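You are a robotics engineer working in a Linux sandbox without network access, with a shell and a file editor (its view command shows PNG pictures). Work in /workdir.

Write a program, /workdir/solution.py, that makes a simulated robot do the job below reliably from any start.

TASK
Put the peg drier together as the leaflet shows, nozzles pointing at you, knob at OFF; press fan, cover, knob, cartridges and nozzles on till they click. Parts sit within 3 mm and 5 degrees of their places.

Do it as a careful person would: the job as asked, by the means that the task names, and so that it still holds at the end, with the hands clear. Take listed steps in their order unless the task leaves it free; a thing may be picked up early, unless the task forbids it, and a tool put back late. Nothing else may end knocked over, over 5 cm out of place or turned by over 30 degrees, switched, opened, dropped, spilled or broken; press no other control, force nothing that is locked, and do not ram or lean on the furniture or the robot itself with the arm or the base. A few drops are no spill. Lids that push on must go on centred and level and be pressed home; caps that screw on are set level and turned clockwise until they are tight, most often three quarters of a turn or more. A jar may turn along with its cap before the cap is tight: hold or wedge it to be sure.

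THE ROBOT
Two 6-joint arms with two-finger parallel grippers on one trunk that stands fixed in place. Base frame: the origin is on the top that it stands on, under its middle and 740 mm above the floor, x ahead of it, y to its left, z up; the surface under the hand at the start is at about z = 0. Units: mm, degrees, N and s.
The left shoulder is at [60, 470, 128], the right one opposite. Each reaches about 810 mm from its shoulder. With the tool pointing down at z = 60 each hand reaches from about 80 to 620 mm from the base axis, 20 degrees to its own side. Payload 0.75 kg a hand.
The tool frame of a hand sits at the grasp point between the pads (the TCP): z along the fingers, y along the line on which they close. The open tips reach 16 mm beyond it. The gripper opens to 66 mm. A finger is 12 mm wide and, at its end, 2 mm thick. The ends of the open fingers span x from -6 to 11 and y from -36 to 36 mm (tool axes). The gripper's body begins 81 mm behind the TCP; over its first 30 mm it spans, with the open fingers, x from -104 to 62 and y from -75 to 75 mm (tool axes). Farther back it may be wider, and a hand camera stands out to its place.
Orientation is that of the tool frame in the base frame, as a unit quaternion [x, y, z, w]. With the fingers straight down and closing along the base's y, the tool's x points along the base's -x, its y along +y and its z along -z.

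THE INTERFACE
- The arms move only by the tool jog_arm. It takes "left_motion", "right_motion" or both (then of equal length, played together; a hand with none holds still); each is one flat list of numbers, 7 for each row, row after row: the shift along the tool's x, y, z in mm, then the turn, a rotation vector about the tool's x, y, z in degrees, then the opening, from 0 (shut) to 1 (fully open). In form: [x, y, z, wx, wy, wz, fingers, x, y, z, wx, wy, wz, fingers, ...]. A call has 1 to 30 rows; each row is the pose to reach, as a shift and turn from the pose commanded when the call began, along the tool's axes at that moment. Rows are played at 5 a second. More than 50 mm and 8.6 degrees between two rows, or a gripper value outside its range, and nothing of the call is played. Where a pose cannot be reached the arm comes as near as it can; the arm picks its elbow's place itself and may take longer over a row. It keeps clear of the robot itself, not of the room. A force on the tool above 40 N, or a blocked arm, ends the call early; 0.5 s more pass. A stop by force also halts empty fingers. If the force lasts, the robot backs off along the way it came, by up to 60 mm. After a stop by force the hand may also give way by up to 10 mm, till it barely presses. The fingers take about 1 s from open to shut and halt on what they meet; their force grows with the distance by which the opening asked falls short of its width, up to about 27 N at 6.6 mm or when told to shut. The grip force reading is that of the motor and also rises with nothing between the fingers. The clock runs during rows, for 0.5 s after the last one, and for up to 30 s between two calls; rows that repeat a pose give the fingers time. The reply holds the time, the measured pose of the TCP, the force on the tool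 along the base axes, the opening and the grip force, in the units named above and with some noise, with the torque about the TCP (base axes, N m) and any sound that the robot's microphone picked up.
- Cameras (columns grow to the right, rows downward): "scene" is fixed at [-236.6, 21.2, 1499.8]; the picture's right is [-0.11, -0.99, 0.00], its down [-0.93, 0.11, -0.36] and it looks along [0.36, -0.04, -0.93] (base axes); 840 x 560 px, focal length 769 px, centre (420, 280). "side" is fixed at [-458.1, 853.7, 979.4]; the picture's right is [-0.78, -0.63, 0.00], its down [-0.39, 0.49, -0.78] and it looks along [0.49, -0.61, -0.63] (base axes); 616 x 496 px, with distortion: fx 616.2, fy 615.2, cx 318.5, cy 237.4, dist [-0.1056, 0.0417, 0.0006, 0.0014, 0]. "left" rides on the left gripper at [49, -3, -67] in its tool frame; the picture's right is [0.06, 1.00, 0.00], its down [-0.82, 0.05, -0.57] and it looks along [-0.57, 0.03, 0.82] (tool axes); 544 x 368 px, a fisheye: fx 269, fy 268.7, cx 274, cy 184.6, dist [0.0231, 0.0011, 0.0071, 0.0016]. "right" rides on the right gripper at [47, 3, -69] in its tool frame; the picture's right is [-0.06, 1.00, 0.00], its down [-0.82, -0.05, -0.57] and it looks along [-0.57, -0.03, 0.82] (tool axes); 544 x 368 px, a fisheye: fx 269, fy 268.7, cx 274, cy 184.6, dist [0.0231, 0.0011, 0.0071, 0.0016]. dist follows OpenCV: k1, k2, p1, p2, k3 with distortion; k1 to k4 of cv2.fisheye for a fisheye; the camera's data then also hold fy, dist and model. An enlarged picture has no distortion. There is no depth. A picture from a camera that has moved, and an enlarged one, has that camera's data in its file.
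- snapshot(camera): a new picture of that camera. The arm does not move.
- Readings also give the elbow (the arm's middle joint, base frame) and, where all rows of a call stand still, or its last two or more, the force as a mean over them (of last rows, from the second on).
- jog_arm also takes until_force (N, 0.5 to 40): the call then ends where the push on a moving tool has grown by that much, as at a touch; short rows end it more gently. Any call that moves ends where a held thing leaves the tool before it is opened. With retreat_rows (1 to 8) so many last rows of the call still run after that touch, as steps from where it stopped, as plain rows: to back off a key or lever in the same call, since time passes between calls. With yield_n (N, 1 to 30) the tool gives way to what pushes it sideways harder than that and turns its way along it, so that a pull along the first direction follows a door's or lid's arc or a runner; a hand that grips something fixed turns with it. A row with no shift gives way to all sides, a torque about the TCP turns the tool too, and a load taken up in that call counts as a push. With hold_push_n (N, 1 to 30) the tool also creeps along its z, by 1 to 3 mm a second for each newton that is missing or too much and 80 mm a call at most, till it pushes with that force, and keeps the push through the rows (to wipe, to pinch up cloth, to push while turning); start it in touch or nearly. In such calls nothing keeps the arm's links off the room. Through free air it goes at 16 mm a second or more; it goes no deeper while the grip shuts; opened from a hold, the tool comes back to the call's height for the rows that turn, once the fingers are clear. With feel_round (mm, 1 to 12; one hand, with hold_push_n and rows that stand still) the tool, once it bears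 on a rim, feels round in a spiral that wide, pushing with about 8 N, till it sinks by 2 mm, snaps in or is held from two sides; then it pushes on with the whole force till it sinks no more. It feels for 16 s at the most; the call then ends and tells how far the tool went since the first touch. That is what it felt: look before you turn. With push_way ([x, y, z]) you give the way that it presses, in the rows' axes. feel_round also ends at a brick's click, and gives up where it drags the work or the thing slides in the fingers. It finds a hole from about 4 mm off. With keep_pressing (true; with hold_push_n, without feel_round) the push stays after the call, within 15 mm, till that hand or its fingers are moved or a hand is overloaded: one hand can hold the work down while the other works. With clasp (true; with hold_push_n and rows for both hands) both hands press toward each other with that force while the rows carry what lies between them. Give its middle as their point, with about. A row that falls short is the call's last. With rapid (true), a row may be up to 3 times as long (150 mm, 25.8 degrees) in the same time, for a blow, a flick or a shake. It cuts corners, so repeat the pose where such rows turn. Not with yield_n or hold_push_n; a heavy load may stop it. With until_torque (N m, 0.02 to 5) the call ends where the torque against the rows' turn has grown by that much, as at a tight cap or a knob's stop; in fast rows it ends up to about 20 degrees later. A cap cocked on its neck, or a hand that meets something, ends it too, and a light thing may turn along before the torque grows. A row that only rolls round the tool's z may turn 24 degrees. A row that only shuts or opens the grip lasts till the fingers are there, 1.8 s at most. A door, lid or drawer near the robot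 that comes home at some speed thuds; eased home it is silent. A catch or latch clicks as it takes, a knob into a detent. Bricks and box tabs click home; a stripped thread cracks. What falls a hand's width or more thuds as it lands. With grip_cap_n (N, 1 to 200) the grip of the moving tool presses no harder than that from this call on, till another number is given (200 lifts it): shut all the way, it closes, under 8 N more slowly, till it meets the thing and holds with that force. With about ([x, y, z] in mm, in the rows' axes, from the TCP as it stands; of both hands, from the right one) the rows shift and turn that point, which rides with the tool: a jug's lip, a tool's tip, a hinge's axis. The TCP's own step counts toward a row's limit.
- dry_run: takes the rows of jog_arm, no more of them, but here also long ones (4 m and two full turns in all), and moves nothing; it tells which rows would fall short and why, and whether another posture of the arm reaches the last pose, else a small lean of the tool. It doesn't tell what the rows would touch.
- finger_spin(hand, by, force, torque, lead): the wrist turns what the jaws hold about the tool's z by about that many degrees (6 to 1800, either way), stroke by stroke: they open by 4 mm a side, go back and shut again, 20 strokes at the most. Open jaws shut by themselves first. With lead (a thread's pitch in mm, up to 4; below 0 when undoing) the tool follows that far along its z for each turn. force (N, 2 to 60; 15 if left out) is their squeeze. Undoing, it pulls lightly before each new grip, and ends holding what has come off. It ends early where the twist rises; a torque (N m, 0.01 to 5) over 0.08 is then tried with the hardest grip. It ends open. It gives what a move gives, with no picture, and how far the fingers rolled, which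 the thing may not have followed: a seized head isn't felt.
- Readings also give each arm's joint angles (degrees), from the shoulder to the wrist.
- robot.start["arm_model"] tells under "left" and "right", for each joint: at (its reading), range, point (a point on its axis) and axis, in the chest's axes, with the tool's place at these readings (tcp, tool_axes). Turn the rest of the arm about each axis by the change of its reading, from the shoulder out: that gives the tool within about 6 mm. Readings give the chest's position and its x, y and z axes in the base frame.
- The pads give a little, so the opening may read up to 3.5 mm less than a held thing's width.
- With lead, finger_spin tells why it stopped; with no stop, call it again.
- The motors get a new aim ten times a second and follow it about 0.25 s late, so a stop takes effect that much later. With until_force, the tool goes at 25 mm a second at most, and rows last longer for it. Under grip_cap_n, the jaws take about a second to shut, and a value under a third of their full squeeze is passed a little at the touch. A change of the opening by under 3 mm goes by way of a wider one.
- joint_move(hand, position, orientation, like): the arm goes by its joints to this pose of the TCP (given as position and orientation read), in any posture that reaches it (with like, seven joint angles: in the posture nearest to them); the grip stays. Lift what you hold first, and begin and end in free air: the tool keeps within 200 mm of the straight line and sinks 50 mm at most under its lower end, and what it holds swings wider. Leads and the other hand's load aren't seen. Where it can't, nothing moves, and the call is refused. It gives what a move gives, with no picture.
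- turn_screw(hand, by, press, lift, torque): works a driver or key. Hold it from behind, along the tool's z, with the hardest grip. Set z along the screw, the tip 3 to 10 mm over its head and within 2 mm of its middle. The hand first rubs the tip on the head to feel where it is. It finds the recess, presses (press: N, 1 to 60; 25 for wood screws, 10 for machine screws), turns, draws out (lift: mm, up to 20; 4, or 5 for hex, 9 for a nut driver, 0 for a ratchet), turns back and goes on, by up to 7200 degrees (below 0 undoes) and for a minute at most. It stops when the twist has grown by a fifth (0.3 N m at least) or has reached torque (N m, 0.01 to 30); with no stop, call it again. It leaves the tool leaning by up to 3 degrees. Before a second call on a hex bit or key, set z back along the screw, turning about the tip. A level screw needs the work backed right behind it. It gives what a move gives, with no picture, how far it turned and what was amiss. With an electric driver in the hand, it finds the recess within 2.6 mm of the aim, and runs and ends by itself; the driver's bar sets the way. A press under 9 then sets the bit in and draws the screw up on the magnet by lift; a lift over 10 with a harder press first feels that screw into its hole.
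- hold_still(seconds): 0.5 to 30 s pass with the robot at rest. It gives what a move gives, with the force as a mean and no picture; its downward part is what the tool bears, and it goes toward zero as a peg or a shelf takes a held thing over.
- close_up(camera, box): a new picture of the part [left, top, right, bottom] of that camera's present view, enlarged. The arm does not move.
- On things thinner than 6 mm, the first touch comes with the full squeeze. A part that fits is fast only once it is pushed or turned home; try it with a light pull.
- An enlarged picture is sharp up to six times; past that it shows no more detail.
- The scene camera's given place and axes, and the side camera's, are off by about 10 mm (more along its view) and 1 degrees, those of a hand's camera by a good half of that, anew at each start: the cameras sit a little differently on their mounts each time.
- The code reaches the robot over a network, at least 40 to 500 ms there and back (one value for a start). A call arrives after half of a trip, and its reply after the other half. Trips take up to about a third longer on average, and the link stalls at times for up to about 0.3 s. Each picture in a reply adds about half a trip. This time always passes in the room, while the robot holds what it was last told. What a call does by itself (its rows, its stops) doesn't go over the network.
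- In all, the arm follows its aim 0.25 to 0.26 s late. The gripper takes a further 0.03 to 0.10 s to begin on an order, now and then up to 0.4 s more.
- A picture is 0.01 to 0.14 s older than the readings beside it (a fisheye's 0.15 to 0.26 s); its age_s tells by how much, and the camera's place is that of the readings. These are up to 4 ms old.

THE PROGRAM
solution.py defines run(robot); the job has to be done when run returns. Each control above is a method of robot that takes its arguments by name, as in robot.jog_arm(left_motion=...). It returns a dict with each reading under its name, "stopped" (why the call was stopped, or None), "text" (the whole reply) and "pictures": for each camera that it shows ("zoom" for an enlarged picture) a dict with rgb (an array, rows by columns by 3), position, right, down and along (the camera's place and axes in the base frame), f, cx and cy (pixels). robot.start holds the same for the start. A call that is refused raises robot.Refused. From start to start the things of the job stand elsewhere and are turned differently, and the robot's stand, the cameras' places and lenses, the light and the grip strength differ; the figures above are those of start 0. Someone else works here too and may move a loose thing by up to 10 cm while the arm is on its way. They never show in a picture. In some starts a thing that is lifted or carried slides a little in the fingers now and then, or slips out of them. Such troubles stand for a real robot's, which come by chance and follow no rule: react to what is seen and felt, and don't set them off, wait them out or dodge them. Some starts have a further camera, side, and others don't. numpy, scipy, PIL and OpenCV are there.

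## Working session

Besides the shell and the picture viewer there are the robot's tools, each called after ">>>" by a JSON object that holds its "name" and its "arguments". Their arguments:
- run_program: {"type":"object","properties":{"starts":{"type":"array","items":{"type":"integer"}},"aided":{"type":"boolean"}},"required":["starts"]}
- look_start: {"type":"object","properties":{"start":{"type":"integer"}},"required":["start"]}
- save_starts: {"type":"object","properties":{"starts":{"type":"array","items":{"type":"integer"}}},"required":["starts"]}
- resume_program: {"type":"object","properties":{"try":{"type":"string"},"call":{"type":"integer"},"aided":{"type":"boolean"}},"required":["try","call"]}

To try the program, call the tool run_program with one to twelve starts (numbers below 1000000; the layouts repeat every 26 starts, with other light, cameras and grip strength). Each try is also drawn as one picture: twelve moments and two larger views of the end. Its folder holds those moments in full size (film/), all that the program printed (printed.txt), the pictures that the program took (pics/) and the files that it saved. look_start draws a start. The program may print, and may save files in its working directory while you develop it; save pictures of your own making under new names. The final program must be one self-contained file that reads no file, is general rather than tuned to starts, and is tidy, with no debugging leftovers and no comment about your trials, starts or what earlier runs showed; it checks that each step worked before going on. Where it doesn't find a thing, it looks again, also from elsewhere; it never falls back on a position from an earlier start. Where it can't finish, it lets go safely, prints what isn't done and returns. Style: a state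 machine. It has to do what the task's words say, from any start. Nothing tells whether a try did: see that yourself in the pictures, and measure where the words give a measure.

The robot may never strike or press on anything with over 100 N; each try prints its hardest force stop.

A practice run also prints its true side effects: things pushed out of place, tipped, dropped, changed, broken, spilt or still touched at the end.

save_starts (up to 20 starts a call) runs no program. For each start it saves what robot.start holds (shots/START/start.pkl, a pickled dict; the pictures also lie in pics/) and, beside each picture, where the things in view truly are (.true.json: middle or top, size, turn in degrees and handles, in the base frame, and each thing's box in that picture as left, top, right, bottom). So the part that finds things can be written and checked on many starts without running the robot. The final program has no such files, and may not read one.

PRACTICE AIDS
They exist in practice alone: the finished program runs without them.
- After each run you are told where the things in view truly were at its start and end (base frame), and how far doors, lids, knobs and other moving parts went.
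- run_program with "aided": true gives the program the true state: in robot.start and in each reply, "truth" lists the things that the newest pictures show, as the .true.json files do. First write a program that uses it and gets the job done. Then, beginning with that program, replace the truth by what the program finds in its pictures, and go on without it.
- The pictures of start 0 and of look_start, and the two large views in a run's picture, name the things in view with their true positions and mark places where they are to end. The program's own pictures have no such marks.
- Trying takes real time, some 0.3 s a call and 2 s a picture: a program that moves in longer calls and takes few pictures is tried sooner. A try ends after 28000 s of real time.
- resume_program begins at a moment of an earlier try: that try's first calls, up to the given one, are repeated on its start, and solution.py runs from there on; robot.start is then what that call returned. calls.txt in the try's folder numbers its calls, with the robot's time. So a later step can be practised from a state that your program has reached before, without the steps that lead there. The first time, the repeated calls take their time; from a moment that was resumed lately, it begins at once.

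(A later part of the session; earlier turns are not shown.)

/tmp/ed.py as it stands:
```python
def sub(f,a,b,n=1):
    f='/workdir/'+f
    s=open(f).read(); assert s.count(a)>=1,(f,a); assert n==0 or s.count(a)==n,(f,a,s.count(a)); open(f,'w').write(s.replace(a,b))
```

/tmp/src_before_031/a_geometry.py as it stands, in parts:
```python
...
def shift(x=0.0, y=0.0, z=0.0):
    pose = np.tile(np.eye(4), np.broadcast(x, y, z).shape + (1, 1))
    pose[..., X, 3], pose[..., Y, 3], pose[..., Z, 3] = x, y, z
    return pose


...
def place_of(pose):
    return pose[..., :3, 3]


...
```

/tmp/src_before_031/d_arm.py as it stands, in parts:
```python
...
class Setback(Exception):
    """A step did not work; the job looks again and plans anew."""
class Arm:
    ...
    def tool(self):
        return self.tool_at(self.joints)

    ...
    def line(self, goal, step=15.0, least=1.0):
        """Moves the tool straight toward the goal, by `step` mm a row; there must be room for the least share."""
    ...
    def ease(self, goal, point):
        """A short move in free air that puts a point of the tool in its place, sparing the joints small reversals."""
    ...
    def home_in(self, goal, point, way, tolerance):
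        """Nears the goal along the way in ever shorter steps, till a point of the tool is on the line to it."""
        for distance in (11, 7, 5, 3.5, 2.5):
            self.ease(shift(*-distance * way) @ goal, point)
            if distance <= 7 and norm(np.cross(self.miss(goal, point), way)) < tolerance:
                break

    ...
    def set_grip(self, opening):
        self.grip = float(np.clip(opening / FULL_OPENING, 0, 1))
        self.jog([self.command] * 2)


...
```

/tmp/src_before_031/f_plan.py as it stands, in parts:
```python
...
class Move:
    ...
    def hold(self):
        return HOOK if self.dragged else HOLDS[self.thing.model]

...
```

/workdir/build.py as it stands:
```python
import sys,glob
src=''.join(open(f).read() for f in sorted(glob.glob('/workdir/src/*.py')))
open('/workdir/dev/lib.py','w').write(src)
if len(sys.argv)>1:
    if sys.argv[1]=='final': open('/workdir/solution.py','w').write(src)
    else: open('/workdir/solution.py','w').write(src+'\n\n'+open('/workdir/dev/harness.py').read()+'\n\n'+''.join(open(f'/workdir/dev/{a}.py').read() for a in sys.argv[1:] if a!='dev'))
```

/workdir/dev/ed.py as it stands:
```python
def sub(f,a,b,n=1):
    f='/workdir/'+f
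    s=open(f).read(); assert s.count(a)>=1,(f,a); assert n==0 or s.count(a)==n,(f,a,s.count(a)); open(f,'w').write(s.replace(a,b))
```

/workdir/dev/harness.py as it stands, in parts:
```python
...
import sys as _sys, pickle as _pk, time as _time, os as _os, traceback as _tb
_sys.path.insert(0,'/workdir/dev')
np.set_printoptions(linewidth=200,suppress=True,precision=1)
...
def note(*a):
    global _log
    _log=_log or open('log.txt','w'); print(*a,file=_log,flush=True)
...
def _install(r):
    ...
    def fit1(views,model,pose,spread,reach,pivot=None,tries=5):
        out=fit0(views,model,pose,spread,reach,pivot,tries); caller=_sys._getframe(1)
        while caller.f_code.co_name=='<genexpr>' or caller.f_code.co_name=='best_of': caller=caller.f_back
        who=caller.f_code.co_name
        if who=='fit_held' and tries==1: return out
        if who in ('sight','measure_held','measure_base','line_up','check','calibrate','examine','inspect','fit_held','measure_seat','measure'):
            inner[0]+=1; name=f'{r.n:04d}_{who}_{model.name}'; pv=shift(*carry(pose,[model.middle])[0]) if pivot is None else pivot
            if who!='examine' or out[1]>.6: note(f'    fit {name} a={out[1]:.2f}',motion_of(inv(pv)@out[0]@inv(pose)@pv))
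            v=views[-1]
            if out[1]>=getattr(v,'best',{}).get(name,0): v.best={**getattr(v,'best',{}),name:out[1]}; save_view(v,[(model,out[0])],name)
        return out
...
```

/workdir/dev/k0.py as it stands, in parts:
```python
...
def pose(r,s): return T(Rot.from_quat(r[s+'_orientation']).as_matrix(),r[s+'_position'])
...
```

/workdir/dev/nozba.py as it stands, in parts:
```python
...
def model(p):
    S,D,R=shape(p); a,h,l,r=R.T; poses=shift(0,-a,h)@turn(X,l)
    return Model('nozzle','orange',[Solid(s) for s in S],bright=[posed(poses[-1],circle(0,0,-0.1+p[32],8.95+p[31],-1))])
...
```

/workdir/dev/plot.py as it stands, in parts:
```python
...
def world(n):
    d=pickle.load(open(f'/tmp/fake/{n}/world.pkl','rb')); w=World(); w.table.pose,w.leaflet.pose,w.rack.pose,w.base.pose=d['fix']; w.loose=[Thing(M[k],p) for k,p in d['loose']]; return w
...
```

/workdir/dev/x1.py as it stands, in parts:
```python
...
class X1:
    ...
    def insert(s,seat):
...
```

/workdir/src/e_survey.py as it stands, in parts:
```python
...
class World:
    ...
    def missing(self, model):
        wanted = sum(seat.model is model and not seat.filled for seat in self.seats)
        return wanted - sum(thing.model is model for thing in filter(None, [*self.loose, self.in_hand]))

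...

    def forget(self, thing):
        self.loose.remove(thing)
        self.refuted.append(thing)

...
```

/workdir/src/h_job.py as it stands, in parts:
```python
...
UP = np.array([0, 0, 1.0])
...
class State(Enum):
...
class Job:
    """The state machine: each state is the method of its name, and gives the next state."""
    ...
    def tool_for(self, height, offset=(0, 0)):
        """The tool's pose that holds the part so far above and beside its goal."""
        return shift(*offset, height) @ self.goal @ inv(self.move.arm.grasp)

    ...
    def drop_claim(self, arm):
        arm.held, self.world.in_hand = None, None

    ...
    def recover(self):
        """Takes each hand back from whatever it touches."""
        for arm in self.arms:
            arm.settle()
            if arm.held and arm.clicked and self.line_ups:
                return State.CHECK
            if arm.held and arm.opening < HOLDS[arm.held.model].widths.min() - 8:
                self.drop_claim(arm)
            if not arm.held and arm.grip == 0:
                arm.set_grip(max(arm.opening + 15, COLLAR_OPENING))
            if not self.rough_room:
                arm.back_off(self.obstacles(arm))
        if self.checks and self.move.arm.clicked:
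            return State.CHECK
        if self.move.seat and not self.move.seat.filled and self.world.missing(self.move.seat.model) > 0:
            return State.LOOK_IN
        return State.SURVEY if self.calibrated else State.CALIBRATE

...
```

```bash
cd /workdir && export OMP_NUM_THREADS=1 && python - <<'E'
import sys; sys.path.insert(0,'/workdir/dev')
from ed import sub
sub('src/h_job.py','''        if self.move.seat and not self.move.seat.filled and self.world.missing(self.move.seat.model) > 0:
            return State.LOOK_IN
''','''        if self.move.seat and not self.move.seat.filled and self.world.lost(self.move.thing):
            return State.LOOK_IN
''')
sub('src/e_survey.py','''    def forget(self, thing):
''','''    def lost(self, thing):
        return thing not in [*self.loose, self.in_hand] and self.missing(thing.model) > 0

    def forget(self, thing):
''')
sub('dev/harness.py',"'measure_seat','measure'):","'measure_seat','measure','confirm'):")
sub('dev/harness.py',"if who!='examine' or out[1]>.6:","if who!='confirm' or out[1]>.4:")
E
cat > dev/drops.py <<'E'
# dev test: lets go of parts over their seats or over the deck, to exercise the recovery
_SETS=dict(A=dict(filter='seat',cartridge='seat',nozzle='seat'),B=dict(filter='deck',knob='seat',tube='seat'),C=dict(cover='seat',tray='seat',nozzle='deck'),
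           D=dict(fan='seat',cover='deck',cartridge='deck',knob='deck'),E=dict(fan='deck',tray='deck',tube='deck'))
_WHICH={335:'A',334:'B',344:'C',345:'D',352:'E',354:'A',337:'B',13:'C',323:'B',39:'E',0:'A',3:'D'}
_todo=dict(_SETS[_WHICH.get(int(_os.getcwd().replace('start','/').split('/')[-1]),'A')])
_enter0=Job.enter
def _enter(job):
    arm,seat=job.move.arm,job.move.seat; how=_todo.pop(seat.model.name,None)
    if not how: return _enter0(job)
    if how=='seat':
        arm.ease(job.tool_for(seat.entry+16),place_of(arm.grasp)); arm.home_in(job.tool_for(seat.entry),place_of(arm.grasp),-UP,0.35)
    else:
        side={'filter':(62,15),'cover':(-64,12),'fan':(55,10),'cartridge':(0,50),'knob':(50,-5)}.get(seat.model.name,(-45*np.sign(seat.pose[0,3]),20*np.sign(seat.pose[1,3])))
        off=(job.world.base.pose[:3,:3]@[*side,0])[:2]; arm.line(job.tool_for(seat.entry+22,off),8)
    arm.set_grip(job.move.hold.opening); job.drop_claim(arm); note('  DROPPED',seat.model.name,how)
    arm.line(arm.tool@shift(z=-job.move.hold.back),9,0.3)
    raise Setback('test drop')
Job.enter=_enter
E
python build.py dev && python dev/lint.py | grep -v "^unused \(approach\|calibrate\|check\|correct\|examine\|give_up\|inspect\|line_up\|pick\|plan\|survey\|turn_base\)"; python build.py drops && (timeout 500 python dev/fake.py 0 > /tmp/f0.txt 2>&1 & timeout 500 python dev/fake.py 3 > /tmp/f10.txt 2>&1; wait); tail -n 12 /tmp/f0.txt /tmp/f10.txt; grep -A14 DROPPED /tmp/fake/0/log.txt | grep -v "fit \|ease" | cut -c1-150 | head -40
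```

```text
unused look_in
2295 lines
==> /tmp/f0.txt <==
Traceback (most recent call last):
  File "/workdir/dev/fake.py", line 3, in <module>
    sys.path.insert(0,os.environ.get('SOL','/workdir')); import solution as S
                                                         ^^^^^^^^^^^^^^^^^^^^
  File "/workdir/solution.py", line 2404, in <module>
    _todo=dict(_SETS[_WHICH.get(int(_os.getcwd().replace('start','/').split('/')[-1]),'A')])
                                ~~~^^^^^^^^^^^^^^^^^^^^^^^^^^^^^^^^^^^^^^^^^^^^^^^^^^
ValueError: invalid literal for int() with base 10: 'workdir'

==> /tmp/f10.txt <==
Traceback (most recent call last):
  File "/workdir/dev/fake.py", line 3, in <module>
    sys.path.insert(0,os.environ.get('SOL','/workdir')); import solution as S
                                                         ^^^^^^^^^^^^^^^^^^^^
  File "/workdir/solution.py", line 2404, in <module>
    _todo=dict(_SETS[_WHICH.get(int(_os.getcwd().replace('start','/').split('/')[-1]),'A')])
                                ~~~^^^^^^^^^^^^^^^^^^^^^^^^^^^^^^^^^^^^^^^^^^^^^^^^^^
ValueError: invalid literal for int() with base 10: 'workdir'
```

```bash
cd /workdir && export OMP_NUM_THREADS=1 && python - <<'E'
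import sys; sys.path.insert(0,'/workdir/dev')
from ed import sub
sub('dev/drops.py',"_todo=dict(_SETS[_WHICH.get(int(_os.getcwd().replace('start','/').split('/')[-1]),'A')])\n","_todo={}\n")
sub('dev/drops.py',"    arm,seat=job.move.arm,job.move.seat; how","    if not _todo: _todo.update(_SETS[_WHICH.get(int(_os.getcwd().replace('start','/').split('/')[-1]),'A')],x=1)\n    arm,seat=job.move.arm,job.move.seat; how")
E
python build.py drops && (timeout 500 python dev/fake.py 0 > /tmp/f0.txt 2>&1 & timeout 500 python dev/fake.py 3 > /tmp/f10.txt 2>&1; wait); tail -n 12 /tmp/f0.txt /tmp/f10.txt; grep -A18 DROPPED /tmp/fake/0/log.txt | grep -v "fit \|ease" | cut -c1-150 | head -40
```

```text
==> /tmp/f0.txt <==
The drier is put together. calls 865 t=1128 cpu=31 setbacks 3

==> /tmp/f10.txt <==
Not done: fan, filter, cover, cartridge, cartridge, knob, tray, tray, tube, tube, tube, tube, nozzle, nozzle, nozzle, nozzle calls 146 t=215 cpu=30 setbacks 43
  DROPPED filter seat
  SETBACK test drop #130
RECOVER #130 t=207
LOOK_IN #132 t=208
PLAN #138 t=214
  == right filter [454. -52.  68.] tilt 0 lean 12 head 300.0 cost 2.6 seat [ 0. 45. -7.] cpu 0.2
APPROACH #140 t=223
PICK #144 t=232
    opening 49.5
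--
  DROPPED cartridge seat
  SETBACK test drop #236
RECOVER #236 t=333
LOOK_IN #238 t=335
PLAN #244 t=343
  == left cartridge [411.  11.  82.] tilt 0 lean 25 head 270.0 cost -0.6 seat [-58.1  -4.5   0. ] cpu 0.3
APPROACH #244 t=343
PICK #248 t=354
    opening 16.5
--
  DROPPED nozzle seat
  SETBACK test drop #673
RECOVER #673 t=884
LOOK_IN #675 t=886
PLAN #681 t=895
  == left nozzle [462.  67. 230.] tilt 0 lean 35 head 270.0 cost 2.4 seat [-120.   50.  125.] cpu 0.4
APPROACH #681 t=895
PICK #685 t=905
    opening 32.5
```

>>> {"name": "run_program", "arguments": {"starts": [335,334,344,345,352,354,337,13,39], "aided": true}}

```text
start 335: the program ran to its end; ended at 4492 s after 2217 calls; force stops 0; side effects: none; picture: runs/032_start335/film.png
truly, at the start (base frame, mm): peg drier base middle [359.0, -48.0, 38.0], turned -90.0 degrees; air filter middle [221.0, 377.0, 13.0], turned -175.0 degrees; drip tray middle [421.0, 176.0, 8.0], turned -91.0 degrees; drip tray middle [410.0, 425.0, 8.0], turned 3.0 degrees; riser tube middle [598.0, -426.0, 82.0], turned -178.0 degrees; riser tube middle [527.0, -365.0, 82.0], turned -61.0 degrees; riser tube middle [339.0, -567.0, 82.0], turned 148.0 degrees; riser tube middle [506.0, -558.0, 18.0], turned 40.0 degrees; fan wheel middle [266.0, 154.0, 16.0], turned -98.0 degrees; filter cover middle [159.0, 32.0, 13.0], turned -114.0 degrees; timer knob middle [106.0, -127.0, 10.0], turned 18.0 degrees; scent cartridge middle [181.0, -90.0, 20.0], turned -67.0 degrees; scent cartridge middle [172.0, -363.0, 20.0], turned -5.0 degrees; air nozzle middle [208.0, -242.0, 15.0], turned -40.0 degrees; air nozzle middle [332.0, -339.0, 51.0], turned -105.0 degrees; air nozzle middle [332.0, -403.0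, 51.0], turned -82.0 degrees
truly, at the end (base frame, mm): peg drier base middle [358.0, -47.0, 38.0], turned -90.0 degrees; air filter middle [403.0, -47.0, 68.0], turned -19.0 degrees; drip tray middle [359.0, -168.0, 70.0], turned 90.0 degrees; drip tray middle [359.0, 72.0, 70.0], turned -90.0 degrees; riser tube middle [309.0, 73.0, 124.0], turned -150.0 degrees; riser tube middle [409.0, 73.0, 124.0], turned 47.0 degrees; riser tube middle [408.0, -168.0, 124.0], turned -90.0 degrees; riser tube middle [308.0, -167.0, 124.0], turned -146.0 degrees; fan wheel middle [403.0, -48.0, 58.0], turned -59.0 degrees; filter cover middle [403.0, -48.0, 75.0], turned -144.0 degrees; timer knob middle [306.0, -47.0, 73.0], turned -91.0 degrees; scent cartridge middle [353.0, -105.0, 83.0], turned 89.0 degrees; scent cartridge middle [354.0, 11.0, 82.0], turned 90.0 degrees; air nozzle middle [299.0, 73.0, 230.0], turned -91.0 degrees; air nozzle middle [399.0, 73.0, 230.0], turned -91.0 degrees; air nozzle middle [372.0, 22.0, 110.0], turned -59.0 degrees
Not done: nozzle, nozzle calls 2217 t=4492 cpu=777 setbacks 40

start 334: the program ran to its end; ended at 1646 s after 1115 calls; force stops 0; side effects: none; picture: runs/032_start334/film.png
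truly, at the start (base frame, mm): peg drier base middle [284.0, -40.0, 38.0], turned -90.0 degrees; air filter middle [168.0, 291.0, 13.0], turned 96.0 degrees; drip tray middle [556.0, 362.0, 8.0], turned -109.0 degrees; drip tray middle [196.0, 189.0, 8.0], turned -88.0 degrees; riser tube middle [593.0, -518.0, 82.0], turned -130.0 degrees; riser tube middle [546.0, -280.0, 82.0], turned -16.0 degrees; riser tube middle [186.0, -353.0, 82.0], turned 26.0 degrees; riser tube middle [324.0, -484.0, 18.0], turned -144.0 degrees; fan wheel middle [470.0, 19.0, 16.0], turned 103.0 degrees; filter cover middle [391.0, 226.0, 13.0], turned -9.0 degrees; timer knob middle [133.0, -182.0, 10.0], turned 88.0 degrees; scent cartridge middle [464.0, -566.0, 20.0], turned 25.0 degrees; scent cartridge middle [642.0, -290.0, 20.0], turned 174.0 degrees; air nozzle middle [381.0, -249.0, 51.0], turned 82.0 degrees; air nozzle middle [220.0, -250.0, 43.0], turned -117.0 degrees; air nozzle middle [300.0, -366.0, 43.0], turned 92.0 degrees
truly, at the end (base frame, mm): peg drier base middle [284.0, -40.0, 38.0], turned -90.0 degrees; air filter middle [329.0, -39.0, 68.0], turned -7.0 degrees; drip tray middle [285.0, -159.0, 70.0], turned 90.0 degrees; drip tray middle [285.0, 81.0, 70.0], turned 90.0 degrees; riser tube middle [334.0, 80.0, 124.0], turned -25.0 degrees; riser tube middle [234.0, 80.0, 124.0], turned 15.0 degrees; riser tube middle [334.0, -159.0, 124.0], turned -78.0 degrees; riser tube middle [234.0, -160.0, 124.0], turned -150.0 degrees; fan wheel middle [329.0, -40.0, 58.0], turned 147.0 degrees; filter cover middle [329.0, -40.0, 75.0], turned 51.0 degrees; timer knob middle [232.0, -40.0, 73.0], turned -89.0 degrees; scent cartridge middle [279.0, 18.0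, 82.0], turned 90.0 degrees; scent cartridge middle [279.0, -98.0, 82.0], turned 90.0 degrees; air nozzle middle [324.0, -160.0, 230.0], turned -90.0 degrees; air nozzle middle [223.0, -160.0, 231.0], turned -90.0 degrees; air nozzle middle [324.0, 80.0, 230.0], turned -90.0 degrees
The drier is put together. calls 1115 t=1646 cpu=121 setbacks 4

start 344: the program ran to its end; ended at 2067 s after 1511 calls; force stops 0; side effects: none; picture: runs/032_start344/film.png
truly, at the start (base frame, mm): peg drier base middle [354.0, 24.0, 38.0], turned -86.0 degrees; air filter middle [436.0, 465.0, 13.0], turned -77.0 degrees; drip tray middle [259.0, 267.0, 8.0], turned -72.0 degrees; drip tray middle [462.0, 306.0, 8.0], turned -62.0 degrees; riser tube middle [131.0, 80.0, 82.0], turned 116.0 degrees; riser tube middle [493.0, -269.0, 82.0], turned 98.0 degrees; riser tube middle [616.0, -422.0, 82.0], turned -173.0 degrees; riser tube middle [498.0, -418.0, 82.0], turned -83.0 degrees; fan wheel middle [44.0, 314.0, 16.0], turned -33.0 degrees; filter cover middle [93.0, 172.0, 13.0], turned 161.0 degrees; timer knob middle [161.0, -243.0, 10.0], turned 49.0 degrees; scent cartridge middle [79.0, -297.0, 20.0], turned 34.0 degrees; scent cartridge middle [256.0, -181.0, 20.0], turned -167.0 degrees; air nozzle middle [336.0, -190.0, 51.0], turned -5.0 degrees; air nozzle middle [309.0, -270.0, 51.0], turned -104.0 degrees; air nozzle middle [182.0, -335.0, 43.0], turned -71.0 degrees
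truly, at the end (base frame, mm): peg drier base middle [354.0, 25.0, 38.0], turned -86.0 degrees; air filter middle [398.0, 27.0, 68.0], turned 162.0 degrees; drip tray middle [347.0, 144.0, 70.0], turned 94.0 degrees; drip tray middle [362.0, -95.0, 70.0], turned -86.0 degrees; riser tube middle [396.0, 148.0, 124.0], turned 178.0 degrees; riser tube middle [412.0, -92.0, 124.0], turned 87.0 degrees; riser tube middle [296.0, 141.0, 124.0], turned -80.0 degrees; riser tube middle [312.0, -99.0, 124.0], turned -19.0 degrees; fan wheel middle [399.0, 27.0, 58.0], turned 150.0 degrees; filter cover middle [399.0, 27.0, 75.0], turned -150.0 degrees; timer knob middle [302.0, 21.0, 73.0], turned -87.0 degrees; scent cartridge middle [345.0, 82.0, 83.0], turned -86.0 degrees; scent cartridge middle [353.0, -34.0, 83.0], turned 94.0 degrees; air nozzle middle [302.0, -99.0, 230.0], turned -87.0 degrees; air nozzle middle [425.0, -42.0, 105.0], turned -86.0 degrees; air nozzle middle [402.0, -93.0, 230.0], turned -85.0 degrees
Not done: nozzle calls 1511 t=2067 cpu=282 setbacks 45

start 345: the program ran to its end; ended at 1499 s after 861 calls; force stops 0; side effects: none; picture: runs/032_start345/film.png
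truly, at the start (base frame, mm): peg drier base middle [312.0, 4.0, 38.0], turned -92.0 degrees; air filter middle [102.0, 103.0, 13.0], turned 106.0 degrees; drip tray middle [318.0, 228.0, 8.0], turned -87.0 degrees; drip tray middle [320.0, 328.0, 8.0], turned -92.0 degrees; riser tube middle [131.0, -184.0, 82.0], turned 34.0 degrees; riser tube middle [580.0, -290.0, 82.0], turned -72.0 degrees; riser tube middle [415.0, -405.0, 90.0], turned 19.0 degrees; riser tube middle [190.0, -280.0, 82.0], turned -75.0 degrees; fan wheel middle [321.0, 519.0, 16.0], turned 45.0 degrees; filter cover middle [153.0, 258.0, 13.0], turned 103.0 degrees; timer knob middle [252.0, -282.0, 10.0], turned -70.0 degrees; scent cartridge middle [187.0, -399.0, 20.0], turned -80.0 degrees; scent cartridge middle [487.0, -337.0, 20.0], turned -78.0 degrees; air nozzle middle [220.0, -208.0, 43.0], turned 82.0 degrees; air nozzle middle [320.0, -282.0, 51.0], turned -105.0 degrees; air nozzle middle [354.0, -376.0, 51.0], turned -2.0 degrees
truly, at the end (base frame, mm): peg drier base middle [312.0, 4.0, 38.0], turned -92.0 degrees; air filter middle [102.0, 103.0, 13.0], turned 106.0 degrees; drip tray middle [318.0, 228.0, 8.0], turned -87.0 degrees; drip tray middle [320.0, 328.0, 8.0], turned -92.0 degrees; riser tube middle [131.0, -184.0, 82.0], turned 34.0 degrees; riser tube middle [580.0, -290.0, 82.0], turned -72.0 degrees; riser tube middle [415.0, -405.0, 90.0], turned 19.0 degrees; riser tube middle [190.0, -280.0, 82.0], turned -75.0 degrees; fan wheel middle [357.0, 2.0, 58.0], turned -166.0 degrees; filter cover middle [153.0, 258.0, 13.0], turned 103.0 degrees; timer knob middle [252.0, -282.0, 10.0], turned -70.0 degrees; scent cartridge middle [187.0, -399.0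, 20.0], turned -80.0 degrees; scent cartridge middle [487.0, -337.0, 20.0], turned -78.0 degrees; air nozzle middle [220.0, -208.0, 43.0], turned 82.0 degrees; air nozzle middle [320.0, -282.0, 51.0], turned -105.0 degrees; air nozzle middle [354.0, -376.0, 51.0], turned -2.0 degrees
Not done: fan, filter, cover, cartridge, cartridge, knob, tray, tray, tube, tube, tube, tube, nozzle, nozzle, nozzle, nozzle calls 861 t=1499 cpu=416 setbacks 43

start 352: the program ran to its end; ended at 1394 s after 711 calls; force stops 1, the hardest at 53 N; side effects: none; picture: runs/032_start352/film.png
truly, at the start (base frame, mm): peg drier base middle [196.0, -26.0, 38.0], turned -99.0 degrees; air filter middle [229.0, 244.0, 13.0], turned -6.0 degrees; drip tray middle [394.0, 122.0, 8.0], turned -27.0 degrees; drip tray middle [574.0, 320.0, 8.0], turned 84.0 degrees; riser tube middle [570.0, -359.0, 82.0], turned 0.0 degrees; riser tube middle [49.0, -336.0, 82.0], turned 108.0 degrees; riser tube middle [567.0, -452.0, 82.0], turned -172.0 degrees; riser tube middle [442.0, -170.0, 82.0], turned -14.0 degrees; fan wheel middle [108.0, 350.0, 16.0], turned -178.0 degrees; filter cover middle [361.0, 388.0, 13.0], turned -129.0 degrees; timer knob middle [148.0, -234.0, 10.0], turned -178.0 degrees; scent cartridge middle [454.0, -79.0, 20.0], turned -114.0 degrees; scent cartridge middle [240.0, -499.0, 20.0], turned -178.0 degrees; air nozzle middle [259.0, -274.0, 43.0], turned 22.0 degrees; air nozzle middle [370.0, -332.0, 51.0], turned -105.0 degrees; air nozzle middle [370.0, -396.0, 51.0], turned -82.0 degrees
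truly, at the end (base frame, mm): peg drier base middle [196.0, -29.0, 38.0], turned -99.0 degrees; air filter middle [241.0, -36.0, 68.0], turned -122.0 degrees; drip tray middle [228.0, 68.0, 78.0], turned -111.0 degrees; drip tray middle [178.0, -148.0, 70.0], turned -99.0 degrees; riser tube middle [570.0, -359.0, 82.0], turned 0.0 degrees; riser tube middle [49.0, -336.0, 82.0], turned 108.0 degrees; riser tube middle [567.0, -452.0, 82.0], turned -172.0 degrees; riser tube middle [442.0, -170.0, 82.0], turned -14.0 degrees; fan wheel middle [241.0, -36.0, 58.0], turned -108.0 degrees; filter cover middle [241.0, -36.0, 75.0], turned 149.0 degrees; timer knob middle [145.0, -21.0, 73.0], turned -100.0 degrees; scent cartridge middle [182.0, -86.0, 82.0], turned 81.0 degrees; scent cartridge middle [200.0, 28.0, 83.0], turned 81.0 degrees; air nozzle middle [259.0, -274.0, 43.0], turned 22.0 degrees; air nozzle middle [370.0, -332.0, 51.0], turned -105.0 degrees; air nozzle middle [370.0, -396.0, 51.0], turned -82.0 degrees
Not done: tray, tube, tube, tube, tube, nozzle, nozzle, nozzle, nozzle calls 711 t=1394 cpu=295 setbacks 45

start 354: the program ran to its end; ended at 1535 s after 1176 calls; force stops 0; side effects: none; picture: runs/032_start354/film.png
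truly, at the start (base frame, mm): peg drier base middle [395.0, -8.0, 38.0], turned -88.0 degrees; air filter middle [159.0, 313.0, 13.0], turned 142.0 degrees; drip tray middle [506.0, 231.0, 8.0], turned 90.0 degrees; drip tray middle [353.0, 404.0, 8.0], turned -156.0 degrees; riser tube middle [235.0, -548.0, 82.0], turned 37.0 degrees; riser tube middle [219.0, -158.0, 82.0], turned -179.0 degrees; riser tube middle [651.0, -351.0, 82.0], turned -151.0 degrees; riser tube middle [231.0, -286.0, 82.0], turned -21.0 degrees; fan wheel middle [226.0, -64.0, 16.0], turned -18.0 degrees; filter cover middle [286.0, 222.0, 13.0], turned -49.0 degrees; timer knob middle [302.0, -261.0, 10.0], turned -41.0 degrees; scent cartridge middle [401.0, -572.0, 20.0], turned -117.0 degrees; scent cartridge middle [303.0, -510.0, 20.0], turned 61.0 degrees; air nozzle middle [370.0, -277.0, 51.0], turned -78.0 degrees; air nozzle middle [370.0, -332.0, 51.0], turned -105.0 degrees; air nozzle middle [370.0, -396.0, 51.0], turned -82.0 degrees
truly, at the end (base frame, mm): peg drier base middle [395.0, -8.0, 38.0], turned -88.0 degrees; air filter middle [439.0, -7.0, 68.0], turned -85.0 degrees; drip tray middle [401.0, -128.0, 70.0], turned 92.0 degrees; drip tray middle [390.0, 112.0, 70.0], turned 92.0 degrees; riser tube middle [350.0, -130.0, 124.0], turned -125.0 degrees; riser tube middle [440.0, 114.0, 124.0], turned -118.0 degrees; riser tube middle [450.0, -126.0, 124.0], turned -120.0 degrees; riser tube middle [340.0, 110.0, 124.0], turned -80.0 degrees; fan wheel middle [440.0, -6.0, 58.0], turned 47.0 degrees; filter cover middle [440.0, -6.0, 75.0], turned 29.0 degrees; timer knob middle [343.0, -10.0, 73.0], turned -87.0 degrees; scent cartridge middle [392.0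, -66.0, 83.0], turned -87.0 degrees; scent cartridge middle [387.0, 50.0, 83.0], turned 93.0 degrees; air nozzle middle [340.0, -130.0, 230.0], turned -89.0 degrees; air nozzle middle [330.0, 109.0, 230.0], turned -89.0 degrees; air nozzle middle [440.0, -126.0, 230.0], turned -88.0 degrees
The drier is put together. calls 1176 t=1535 cpu=86 setbacks 3

start 337: the program ran to its end; ended at 1774 s after 1211 calls; force stops 0; side effects: none; picture: runs/032_start337/film.png
truly, at the start (base frame, mm): peg drier base middle [419.0, -41.0, 38.0], turned -91.0 degrees; air filter middle [563.0, 341.0, 13.0], turned 41.0 degrees; drip tray middle [175.0, 23.0, 8.0], turned -40.0 degrees; drip tray middle [241.0, 456.0, 8.0], turned -121.0 degrees; riser tube middle [648.0, -343.0, 82.0], turned -90.0 degrees; riser tube middle [542.0, -383.0, 82.0], turned 136.0 degrees; riser tube middle [298.0, -213.0, 18.0], turned -103.0 degrees; riser tube middle [306.0, -578.0, 82.0], turned -108.0 degrees; fan wheel middle [436.0, 181.0, 16.0], turned 27.0 degrees; filter cover middle [164.0, 295.0, 13.0], turned 45.0 degrees; timer knob middle [216.0, -248.0, 10.0], turned 88.0 degrees; scent cartridge middle [286.0, -351.0, 20.0], turned -82.0 degrees; scent cartridge middle [122.0, -264.0, 20.0], turned -30.0 degrees; air nozzle middle [370.0, -277.0, 51.0], turned -78.0 degrees; air nozzle middle [370.0, -332.0, 51.0], turned -105.0 degrees; air nozzle middle [370.0, -396.0, 51.0], turned -82.0 degrees
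truly, at the end (base frame, mm): peg drier base middle [419.0, -41.0, 38.0], turned -91.0 degrees; air filter middle [464.0, -42.0, 68.0], turned -80.0 degrees; drip tray middle [421.0, 79.0, 70.0], turned 89.0 degrees; drip tray middle [418.0, -161.0, 70.0], turned 90.0 degrees; riser tube middle [467.0, -162.0, 124.0], turned -75.0 degrees; riser tube middle [470.0, 78.0, 124.0], turned -96.0 degrees; riser tube middle [368.0, -161.0, 124.0], turned -28.0 degrees; riser tube middle [371.0, 80.0, 124.0], turned 43.0 degrees; fan wheel middle [464.0, -42.0, 58.0], turned 101.0 degrees; filter cover middle [464.0, -42.0, 75.0], turned 165.0 degrees; timer knob middle [367.0, -41.0, 73.0], turned -92.0 degrees; scent cartridge middle [413.0, -99.0, 83.0], turned -90.0 degrees; scent cartridge middle [415.0, 17.0, 83.0], turned 89.0 degrees; air nozzle middle [361.0, 79.0, 230.0], turned -91.0 degrees; air nozzle middle [457.0, -162.0, 230.0], turned -91.0 degrees; air nozzle middle [461.0, 78.0, 230.0], turned -91.0 degrees
The drier is put together. calls 1211 t=1774 cpu=144 setbacks 3

start 13: the program ran to its end; ended at 1857 s after 1156 calls; force stops 0; side effects: none; picture: runs/032_start13/film.png
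truly, at the start (base frame, mm): peg drier base middle [345.0, 34.0, 38.0], turned -88.0 degrees; air filter middle [225.0, 516.0, 13.0], turned -72.0 degrees; drip tray middle [363.0, 270.0, 8.0], turned -88.0 degrees; drip tray middle [462.0, 411.0, 8.0], turned -88.0 degrees; riser tube middle [231.0, -322.0, 82.0], turned 43.0 degrees; riser tube middle [422.0, -248.0, 90.0], turned -90.0 degrees; riser tube middle [328.0, -527.0, 82.0], turned 128.0 degrees; riser tube middle [508.0, -365.0, 82.0], turned 34.0 degrees; fan wheel middle [169.0, 18.0, 16.0], turned -171.0 degrees; filter cover middle [155.0, 173.0, 13.0], turned -8.0 degrees; timer knob middle [37.0, -127.0, 10.0], turned 142.0 degrees; scent cartridge middle [253.0, -226.0, 20.0], turned 52.0 degrees; scent cartridge middle [88.0, -324.0, 20.0], turned 88.0 degrees; air nozzle middle [327.0, -191.0, 51.0], turned -78.0 degrees; air nozzle middle [318.0, -253.0, 51.0], turned 76.0 degrees; air nozzle middle [328.0, -310.0, 51.0], turned -82.0 degrees
truly, at the end (base frame, mm): peg drier base middle [345.0, 34.0, 38.0], turned -88.0 degrees; air filter middle [390.0, 36.0, 68.0], turned -9.0 degrees; drip tray middle [340.0, 154.0, 70.0], turned 92.0 degrees; drip tray middle [350.0, -86.0, 70.0], turned 92.0 degrees; riser tube middle [390.0, 156.0, 124.0], turned 76.0 degrees; riser tube middle [299.0, -88.0, 124.0], turned -58.0 degrees; riser tube middle [291.0, 152.0, 124.0], turned -95.0 degrees; riser tube middle [400.0, -84.0, 124.0], turned 111.0 degrees; fan wheel middle [390.0, 36.0, 58.0], turned -111.0 degrees; filter cover middle [390.0, 36.0, 75.0], turned -159.0 degrees; timer knob middle [293.0, 32.0, 73.0], turned -89.0 degrees; scent cartridge middle [343.0, -24.0, 82.0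], turned 93.0 degrees; scent cartridge middle [338.0, 92.0, 82.0], turned -88.0 degrees; air nozzle middle [290.0, -88.0, 230.0], turned -86.0 degrees; air nozzle middle [380.0, 155.0, 230.0], turned -88.0 degrees; air nozzle middle [281.0, 152.0, 230.0], turned -87.0 degrees
The drier is put together. calls 1156 t=1857 cpu=109 setbacks 3

start 39: the program ran to its end; ended at 2133 s after 1146 calls; force stops 0; side effects: none; picture: runs/032_start39/film.png
truly, at the start (base frame, mm): peg drier base middle [345.0, 34.0, 38.0], turned -88.0 degrees; air filter middle [225.0, 516.0, 13.0], turned -72.0 degrees; drip tray middle [363.0, 270.0, 8.0], turned -88.0 degrees; drip tray middle [462.0, 411.0, 8.0], turned -88.0 degrees; riser tube middle [231.0, -322.0, 82.0], turned 43.0 degrees; riser tube middle [422.0, -248.0, 90.0], turned -90.0 degrees; riser tube middle [328.0, -527.0, 82.0], turned 128.0 degrees; riser tube middle [508.0, -365.0, 82.0], turned 34.0 degrees; fan wheel middle [169.0, 18.0, 16.0], turned -171.0 degrees; filter cover middle [155.0, 173.0, 13.0], turned -8.0 degrees; timer knob middle [37.0, -127.0, 10.0], turned 142.0 degrees; scent cartridge middle [253.0, -226.0, 20.0], turned 52.0 degrees; scent cartridge middle [88.0, -324.0, 20.0], turned 88.0 degrees; air nozzle middle [327.0, -191.0, 51.0], turned -78.0 degrees; air nozzle middle [318.0, -253.0, 51.0], turned 76.0 degrees; air nozzle middle [328.0, -310.0, 51.0], turned -82.0 degrees
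truly, at the end (base frame, mm): peg drier base middle [349.0, 43.0, 38.0], turned -88.0 degrees; air filter middle [395.0, 45.0, 68.0], turned -25.0 degrees; drip tray middle [345.0, 163.0, 70.0], turned -88.0 degrees; drip tray middle [355.0, -77.0, 70.0], turned -88.0 degrees; riser tube middle [304.0, -79.0, 124.0], turned 17.0 degrees; riser tube middle [395.0, 164.0, 124.0], turned -52.0 degrees; riser tube middle [294.0, 161.0, 124.0], turned -94.0 degrees; riser tube middle [404.0, -75.0, 124.0], turned 156.0 degrees; fan wheel middle [394.0, 45.0, 58.0], turned -64.0 degrees; filter cover middle [394.0, 45.0, 75.0], turned 99.0 degrees; timer knob middle [297.0, 41.0, 73.0], turned -87.0 degrees; scent cartridge middle [347.0, -15.0, 84.0], turned 92.0 degrees; scent cartridge middle [342.0, 100.0, 82.0], turned -88.0 degrees; air nozzle middle [394.0, -75.0, 230.0], turned -88.0 degrees; air nozzle middle [385.0, 164.0, 230.0], turned -88.0 degrees; air nozzle middle [284.0, 160.0, 230.0], turned -87.0 degrees
The drier is put together. calls 1146 t=2133 cpu=174 setbacks 3
```

```bash
cd /workdir
f(){ grep -v "ease\|touch(\|press(\|missing\|^SEARCH\|^RECOVER\|^SURVEY\|peek\|opening" runs/032_start$1/log.txt | awk -v k="$2" '$0~k{p=1} p' | cut -c1-150 | head -$3; }
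echo == 335; f 335 "DROPPED nozzle" 62; echo == 344; f 344 "DROPPED nozzle" 24
```

```text
== 335
  DROPPED nozzle seat
  SETBACK test drop #1158
LOOK_IN #1160 t=2058
    truth-goal [0.28 0.22 0.  ] yaw -0.3 tilt 0
PLAN #1176 t=2076
  == left nozzle [483. 143.  43.] tilt 0 lean -12 head 270.0 cost 3.5 table [425. 360.   0.] cpu 1.1
APPROACH #1176 t=2076
    fit 1179_sight_nozzle a=0.00 [-0.  0.  0. -0.  0.  0.]
    fit 1179_sight_nozzle a=0.00 [-0.  0.  0. -0.  0.  0.]
    fit 1179_sight_nozzle a=0.00 [-0.  0.  0. -0.  0.  0.]
  SETBACK the nozzle is not where it was #1179
    truth-goal [0.28 0.22 0.  ] yaw -0.3 tilt 0
PLAN #1220 t=2192
  == right nozzle [ 334. -402.   51.] tilt 0 lean -25 head 225.0 cost 4.2 table [155.  60.   0.] cpu 2.5
APPROACH #1220 t=2192
    fit 1224_sight_nozzle a=0.97 [ 0.61 -0.22  1.51 -0.25  0.14 -2.29]
    fit 1224_sight_nozzle a=0.97 [-0.24 -1.25  1.5  -0.24  0.14  5.69]
PICK #1224 t=2216
SET_DOWN #1231 t=2229
    fit 1234_fit_held_nozzle a=0.70 [-0.28  0.85  0.93  0.42  0.42 -1.29]
    fit 1238_fit_held_nozzle a=0.72 [-0.27  0.04 -1.08 -0.21  2.92 -0.12]
    fit 1251_sight_nozzle a=0.89 [-0.4   0.17 -1.11 -0.18 -0.44 -2.69]
    fit 1251_sight_nozzle a=0.89 [-0.76  2.01 -1.1  -0.18 -0.43 -2.62]
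    truth-goal [3.03 1.79 0.37] yaw -1.0 tilt 0
PLAN #1251 t=2262
  == left nozzle [146.  66.  42.] tilt 0 lean 25 head 255.0 cost -0.7 seat [-120.   50.  125.] cpu 0.8
APPROACH #1253 t=2272
    fit 1257_sight_nozzle a=0.97 [1.51 0.44 1.21 0.34 0.33 1.88]
    fit 1257_sight_nozzle a=0.97 [ 0.58 -0.51  1.23  0.34  0.34  1.87]
PICK #1257 t=2282
LINE_UP #1264 t=2296
    fit 1267_fit_held_nozzle a=0.93 [ 0.74 -0.44 -0.33 -0.04 -1.34  0.65]
    fit 1269_measure_seat_tube a=0.41 [ 0.93  3.89  0.1  -1.51  0.57 -0.  ]
  SETBACK the seat for the nozzle is not where it was #1269
    truth-goal [0.28 0.22 0.  ] yaw -0.3 tilt 0
PLAN #1328 t=2482
  == left nozzle [148.  66.  43.] tilt 0 lean 25 head 255.0 cost 1.1 table [410. 315.   0.] cpu 0.5
SET_DOWN #1328 t=2482
    fit 1331_fit_held_nozzle a=0.91 [ 1.07 -0.13 -0.66 -0.38 -0.1   0.38]
    fit 1343_sight_nozzle a=0.97 [ 0.02  0.09  1.14  0.11 -0.14 -0.74]
    fit 1343_sight_nozzle a=0.97 [ 0.02  0.09  1.14  0.11 -0.14 -0.74]
    truth-goal [ 2.   -1.43  0.37] yaw -1.0 tilt 0
PLAN #1343 t=2523
  == left nozzle [411. 324.  44.] tilt 0 lean -35 head 105.0 cost 3.6 seat [-120.   50.  125.] cpu 0.8
APPROACH #1345 t=2533
    fit 1348_sight_nozzle a=0.93 [-1.07  1.15  0.58 -0.16  0.03 -0.08]
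PICK #1348 t=2540
LINE_UP #1355 t=2553
    fit 1358_fit_held_nozzle a=0.80 [-0.47 -0.39  2.31 -0.13  4.79 -0.51]
    fit 1360_measure_seat_tube a=0.24 [-2.91  9.84  0.03  0.27  1.6   0.  ]
  SETBACK the seat for the nozzle is not where it was #1360
    truth-goal [0.28 0.22 0.  ] yaw -0.3 tilt 0
PLAN #1373 t=2574
  == left nozzle [409. 326.  44.] tilt 0 lean -35 head 105.0 cost 1.1 table [335. 210.   0.] cpu 0.6
SET_DOWN #1373 t=2574
    fit 1376_fit_held_nozzle a=0.90 [ 0.21  0.01  0.01  0.01  0.55 -0.58]
    fit 1387_sight_nozzle a=0.94 [ 0.65  1.    1.35 -0.17  0.37  2.35]
    truth-goal [ 0.62 -2.38  0.37] yaw 2.0 tilt 0
PLAN #1387 t=2609
  == left nozzle [342. 217.  44.] tilt 0 lean 25 head 270.0 cost 5.2 seat [-120.   50.  125.] cpu 0.9
APPROACH #1387 t=2609
    fit 1391_sight_nozzle a=0.99 [ 0.03 -2.07 -0.23  0.46 -0.32 -0.2 ]
== 344
  DROPPED nozzle deck
  SETBACK test drop #967
LOOK_IN #969 t=1194
    truth-goal [0.33 3.39 0.  ] yaw 0.8 tilt 0
PLAN #987 t=1209
  == right nozzle [ 176. -337.   43.] tilt 0 lean -12 head 255.0 cost 3.6 table [ 155. -105.    0.] cpu 1.7
APPROACH #987 t=1209
    fit 0992_sight_nozzle a=0.97 [ 2.18  0.17  0.39 -0.16 -0.23  2.17]
    fit 0992_sight_nozzle a=0.97 [ 0.67  0.2   0.4  -0.16 -0.22  2.17]
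PICK #992 t=1224
SET_DOWN #999 t=1233
    fit 1003_fit_held_nozzle a=0.86 [-0.3  -0.05  0.11  0.38  0.49  0.31]
    fit 1014_sight_nozzle a=0.98 [-0.1  -0.38 -0.5   0.4   0.06  0.35]
    fit 1014_sight_nozzle a=0.98 [-0.1  -0.38 -0.5   0.4   0.06  0.35]
    truth-goal [2.62 2.38 0.37] yaw 1.0 tilt 0
PLAN #1014 t=1255
  == right nozzle [ 163. -112.   42.] tilt 0 lean 25 head 270.0 cost -0.7 seat [120.  50. 125.] cpu 0.9
APPROACH #1014 t=1255
    fit 1017_sight_nozzle a=0.97 [-0.02  0.41  0.57 -0.19 -0.33  0.02]
    fit 1017_sight_nozzle a=0.97 [-0.02  0.41  0.57 -0.19 -0.33  0.02]
PICK #1017 t=1260
LINE_UP #1024 t=1269
    fit 1028_fit_held_nozzle a=0.83 [ 0.14  0.07 -0.34  0.01 -0.06  0.49]
    fit 1030_measure_seat_tube a=0.98 [-0.44 -0.38  0.28  0.02  0.09 -0.  ]
```

```bash
cd /workdir && f(){ grep -v "ease\|touch(\|press(\|missing\|^SEARCH\|^RECOVER\|^SURVEY\|peek\|opening" runs/032_start$1/log.txt | awk -v k="$2" '$0~k{p=1} p' | cut -c1-170 | head -$3; }
echo == 345; f 345 "DROPPED fan" 30; echo == 352; f 352 "DROPPED tray" 34; echo == 39;  grep "DROPPED\|SETBACK\|cartridge\|   !" runs/032_start39/log.txt | cut -c1-150 | head -50
```

```text
== 345
  DROPPED fan seat
  SETBACK test drop #104
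LOOK_IN #106 t=208
    fit 0112_confirm_fan a=0.79 [ 2.87  2.8   7.98  1.6  -0.8  -4.47]
    fit 0112_confirm_fan a=0.76 [ 3.89  3.62  5.77  0.48 -0.69 -1.84]
    truth-goal [-1.16 -0.24  0.  ] yaw 0.0 tilt 0
PLAN #123 t=221
  == right fan [359.   5.  78.] tilt 0 lean 12 head 195.0 cost 1.4 seat [  0.  45. -20.] cpu 0.3
APPROACH #123 t=221
    fit 0127_sight_fan a=0.60 [-0.14 -0.96 -1.65 -0.02  0.01  0.  ]
    fit 0127_sight_fan a=0.60 [-0.14 -0.96 -1.65 -0.02  0.01  0.  ]
    fit 0127_sight_fan a=0.67 [ -1.39  -7.07  -4.78  17.61 -15.23  10.23]
PICK #127 t=249
   ! heard: snap
  SETBACK the fingers did not shut on the fan #133
    truth-goal [-1.16 -0.24  0.  ] yaw 0.0 tilt 0
PLAN #149 t=270
  == left fan [359.   5.  78.] tilt 0 lean 12 head 75.0 cost 1.4 seat [  0.  45. -20.] cpu 0.4
APPROACH #149 t=270
    fit 0152_sight_fan a=0.58 [-0.26 -1.92 -1.74 -0.03  0.01 -0.  ]
    fit 0152_sight_fan a=0.97 [ 2.41 -0.6   8.6   0.03  0.02 -0.  ]
PICK #152 t=296
  SETBACK the fingers did not shut on the fan #158
    truth-goal [-1.16 -0.24  0.  ] yaw 0.0 tilt 0
PLAN #172 t=314
  == right fan [359.   5.  78.] tilt 0 lean 12 head 285.0 cost 1.5 seat [  0.  45. -20.] cpu 0.4
APPROACH #172 t=314
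    fit 0175_sight_fan a=0.59 [ 0.83 -1.38 -1.73 -0.01  0.01 -0.  ]
    fit 0175_sight_fan a=0.61 [ 0.36 -0.67 -0.71 -0.03 -0.03 -0.  ]
    fit 0175_sight_fan a=1.00 [1.2  1.99 9.23 0.05 0.41 3.27]
== 352
  DROPPED tray deck
  SETBACK test drop #411
LOOK_IN #413 t=730
    truth-goal [-2.91 -2.04  0.  ] yaw -0.6 tilt 0
PLAN #431 t=747
  == left tray [575. 321.   8.] tilt 0 lean 0 head 270.0 cost 11.5 table [395.  30.   0.] cpu 14.9
APPROACH #431 t=747
    fit 0434_sight_tray a=0.98 [ 2.   -2.58  1.01  0.06 -0.05  0.  ]
    fit 0434_sight_tray a=0.98 [-0.18 -0.18  1.02  0.06 -0.05  0.  ]
PICK #434 t=786
SET_DOWN #443 t=801
    fit 0446_fit_held_tray a=0.94 [-0.49 -0.35 -0.05  0.19  0.2  -0.19]
    fit 0459_sight_tray a=1.00 [-0.29 -0.36  0.3  -0.08 -0.06  0.24]
    fit 0459_sight_tray a=1.00 [-0.29 -0.36  0.3  -0.08 -0.06  0.24]
    truth-goal [-1.  0.  0.] yaw 0.0 tilt 0
PLAN #459 t=824
  == right tray [396.  30.   8.] tilt 0 lean 12 head 90.0 cost 3.4 seat [120.   0.   0.] cpu 10.0
APPROACH #460 t=842
    fit 0464_sight_tray a=1.00 [-0.9   0.48 -0.82  0.14 -0.   -0.13]
    fit 0464_sight_tray a=1.00 [-0.9   0.48 -0.82  0.14 -0.   -0.13]
PICK #464 t=852
LINE_UP #472 t=864
    fit 0475_fit_held_tray a=0.96 [-0.59 -0.07  0.28  0.17  0.28  0.08]
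    fit 0477_measure_base_base a=1.00 [-2.02 -1.84  0.04  0.05 -0.05 -0.53]
ENTER #478 t=876
PRESS #490 t=890
CHECK #493 t=893
    fit 0498_check_tray a=0.97 [ 0.09 -0.46  0.31  0.67  0.52 -0.27]
    fit 0498_check_tray a=0.98 [ 0.17 -0.49 -6.35  0.45  0.08 -0.28]
    truth-goal [-1.32 -0.49 -0.04] yaw -0.1 tilt 0
PLAN #498 t=900
  SETBACK no tray can be brought to its place #498
  == right tray [ 179. -148.   71.] tilt 1 lean 12 head 90.0 cost 3.4 seat [120.   0.   0.] cpu 6.8
    truth-goal [-1.99 -0.04  0.  ] yaw -0.1 tilt 0
== 39
  DROPPED fan deck
  SETBACK test drop #93
   ! heard: snap
   ! heard: snap
  == right cartridge [ 249. -223.   20.] tilt 1 lean 12 head 90.0 cost -1.5 seat [58.1 -4.5  0. ] cpu 0.5
    fit 0277_sight_cartridge a=0.97 [-0.38  1.43 -1.37 -0.03 -0.12  2.11]
    fit 0277_sight_cartridge a=0.96 [ 0.2  -0.2  -1.38 -0.03 -0.12  2.1 ]
    fit 0287_fit_held_cartridge a=0.78 [ 0.13 -0.05 -0.33 -0.04 -0.27 -1.22]
    fit 0291_fit_held_cartridge a=0.77 [-0.21 -0.18  0.32 -0.2  -0.23  0.42]
   ! heard: snap
    fit 0314_check_cartridge a=1.00 [ 0.3  -0.85  1.4  -0.97 -0.4  -0.33]
    fit 0314_check_cartridge a=0.96 [ -2.26  -2.84 -10.35  -2.67   2.41  -0.42]
  == right cartridge [  85. -322.   20.] tilt 1 lean 35 head 0.0 cost 0.7 seat [-58.1  -4.5   0. ] cpu 0.1
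    fit 0317_sight_cartridge a=0.99 [-0.71  0.66 -1.64  0.57  0.26 -0.12]
    fit 0317_sight_cartridge a=0.99 [-0.02 -1.   -1.64  0.57  0.26 -0.12]
    fit 0328_fit_held_cartridge a=1.00 [ 0.61 -0.05 -2.19  0.15 -0.61 -0.49]
    fit 0345_fit_held_cartridge a=1.00 [ 0.12  0.05 -0.29  0.06  0.02 -0.07]
    fit 0358_fit_held_cartridge a=1.00 [-0.05 -0.07  0.24  0.16  0.15 -0.11]
    fit 0368_fit_held_cartridge a=1.00 [ 0.01 -0.01 -0.03  0.04 -0.03  0.1 ]
    fit 0379_fit_held_cartridge a=1.00 [-0.    0.   -0.04  0.04 -0.09  0.04]
    fit 0385_fit_held_cartridge a=1.00 [-0.05 -0.01 -0.1   0.03 -0.47  0.02]
    fit 0397_fit_held_cartridge a=1.00 [-0.12 -0.01  0.13  0.03 -0.36  0.  ]
    fit 0407_fit_held_cartridge a=1.00 [ 0.23  0.   -0.08  0.08  0.91 -0.02]
   ! heard: snap
    fit 0427_check_cartridge a=0.97 [ 0.03 -0.82 -0.03 -0.12  0.01  0.3 ]
    fit 0427_check_cartridge a=0.98 [ -1.7   -0.83 -11.88  -0.16   3.07   0.19]
   ! heard: snap
  DROPPED tray deck
  SETBACK test drop #515
  DROPPED tube deck
  SETBACK test drop #660
   ! heard: snap
   ! heard: snap
   ! heard: snap
   ! heard: snap
```

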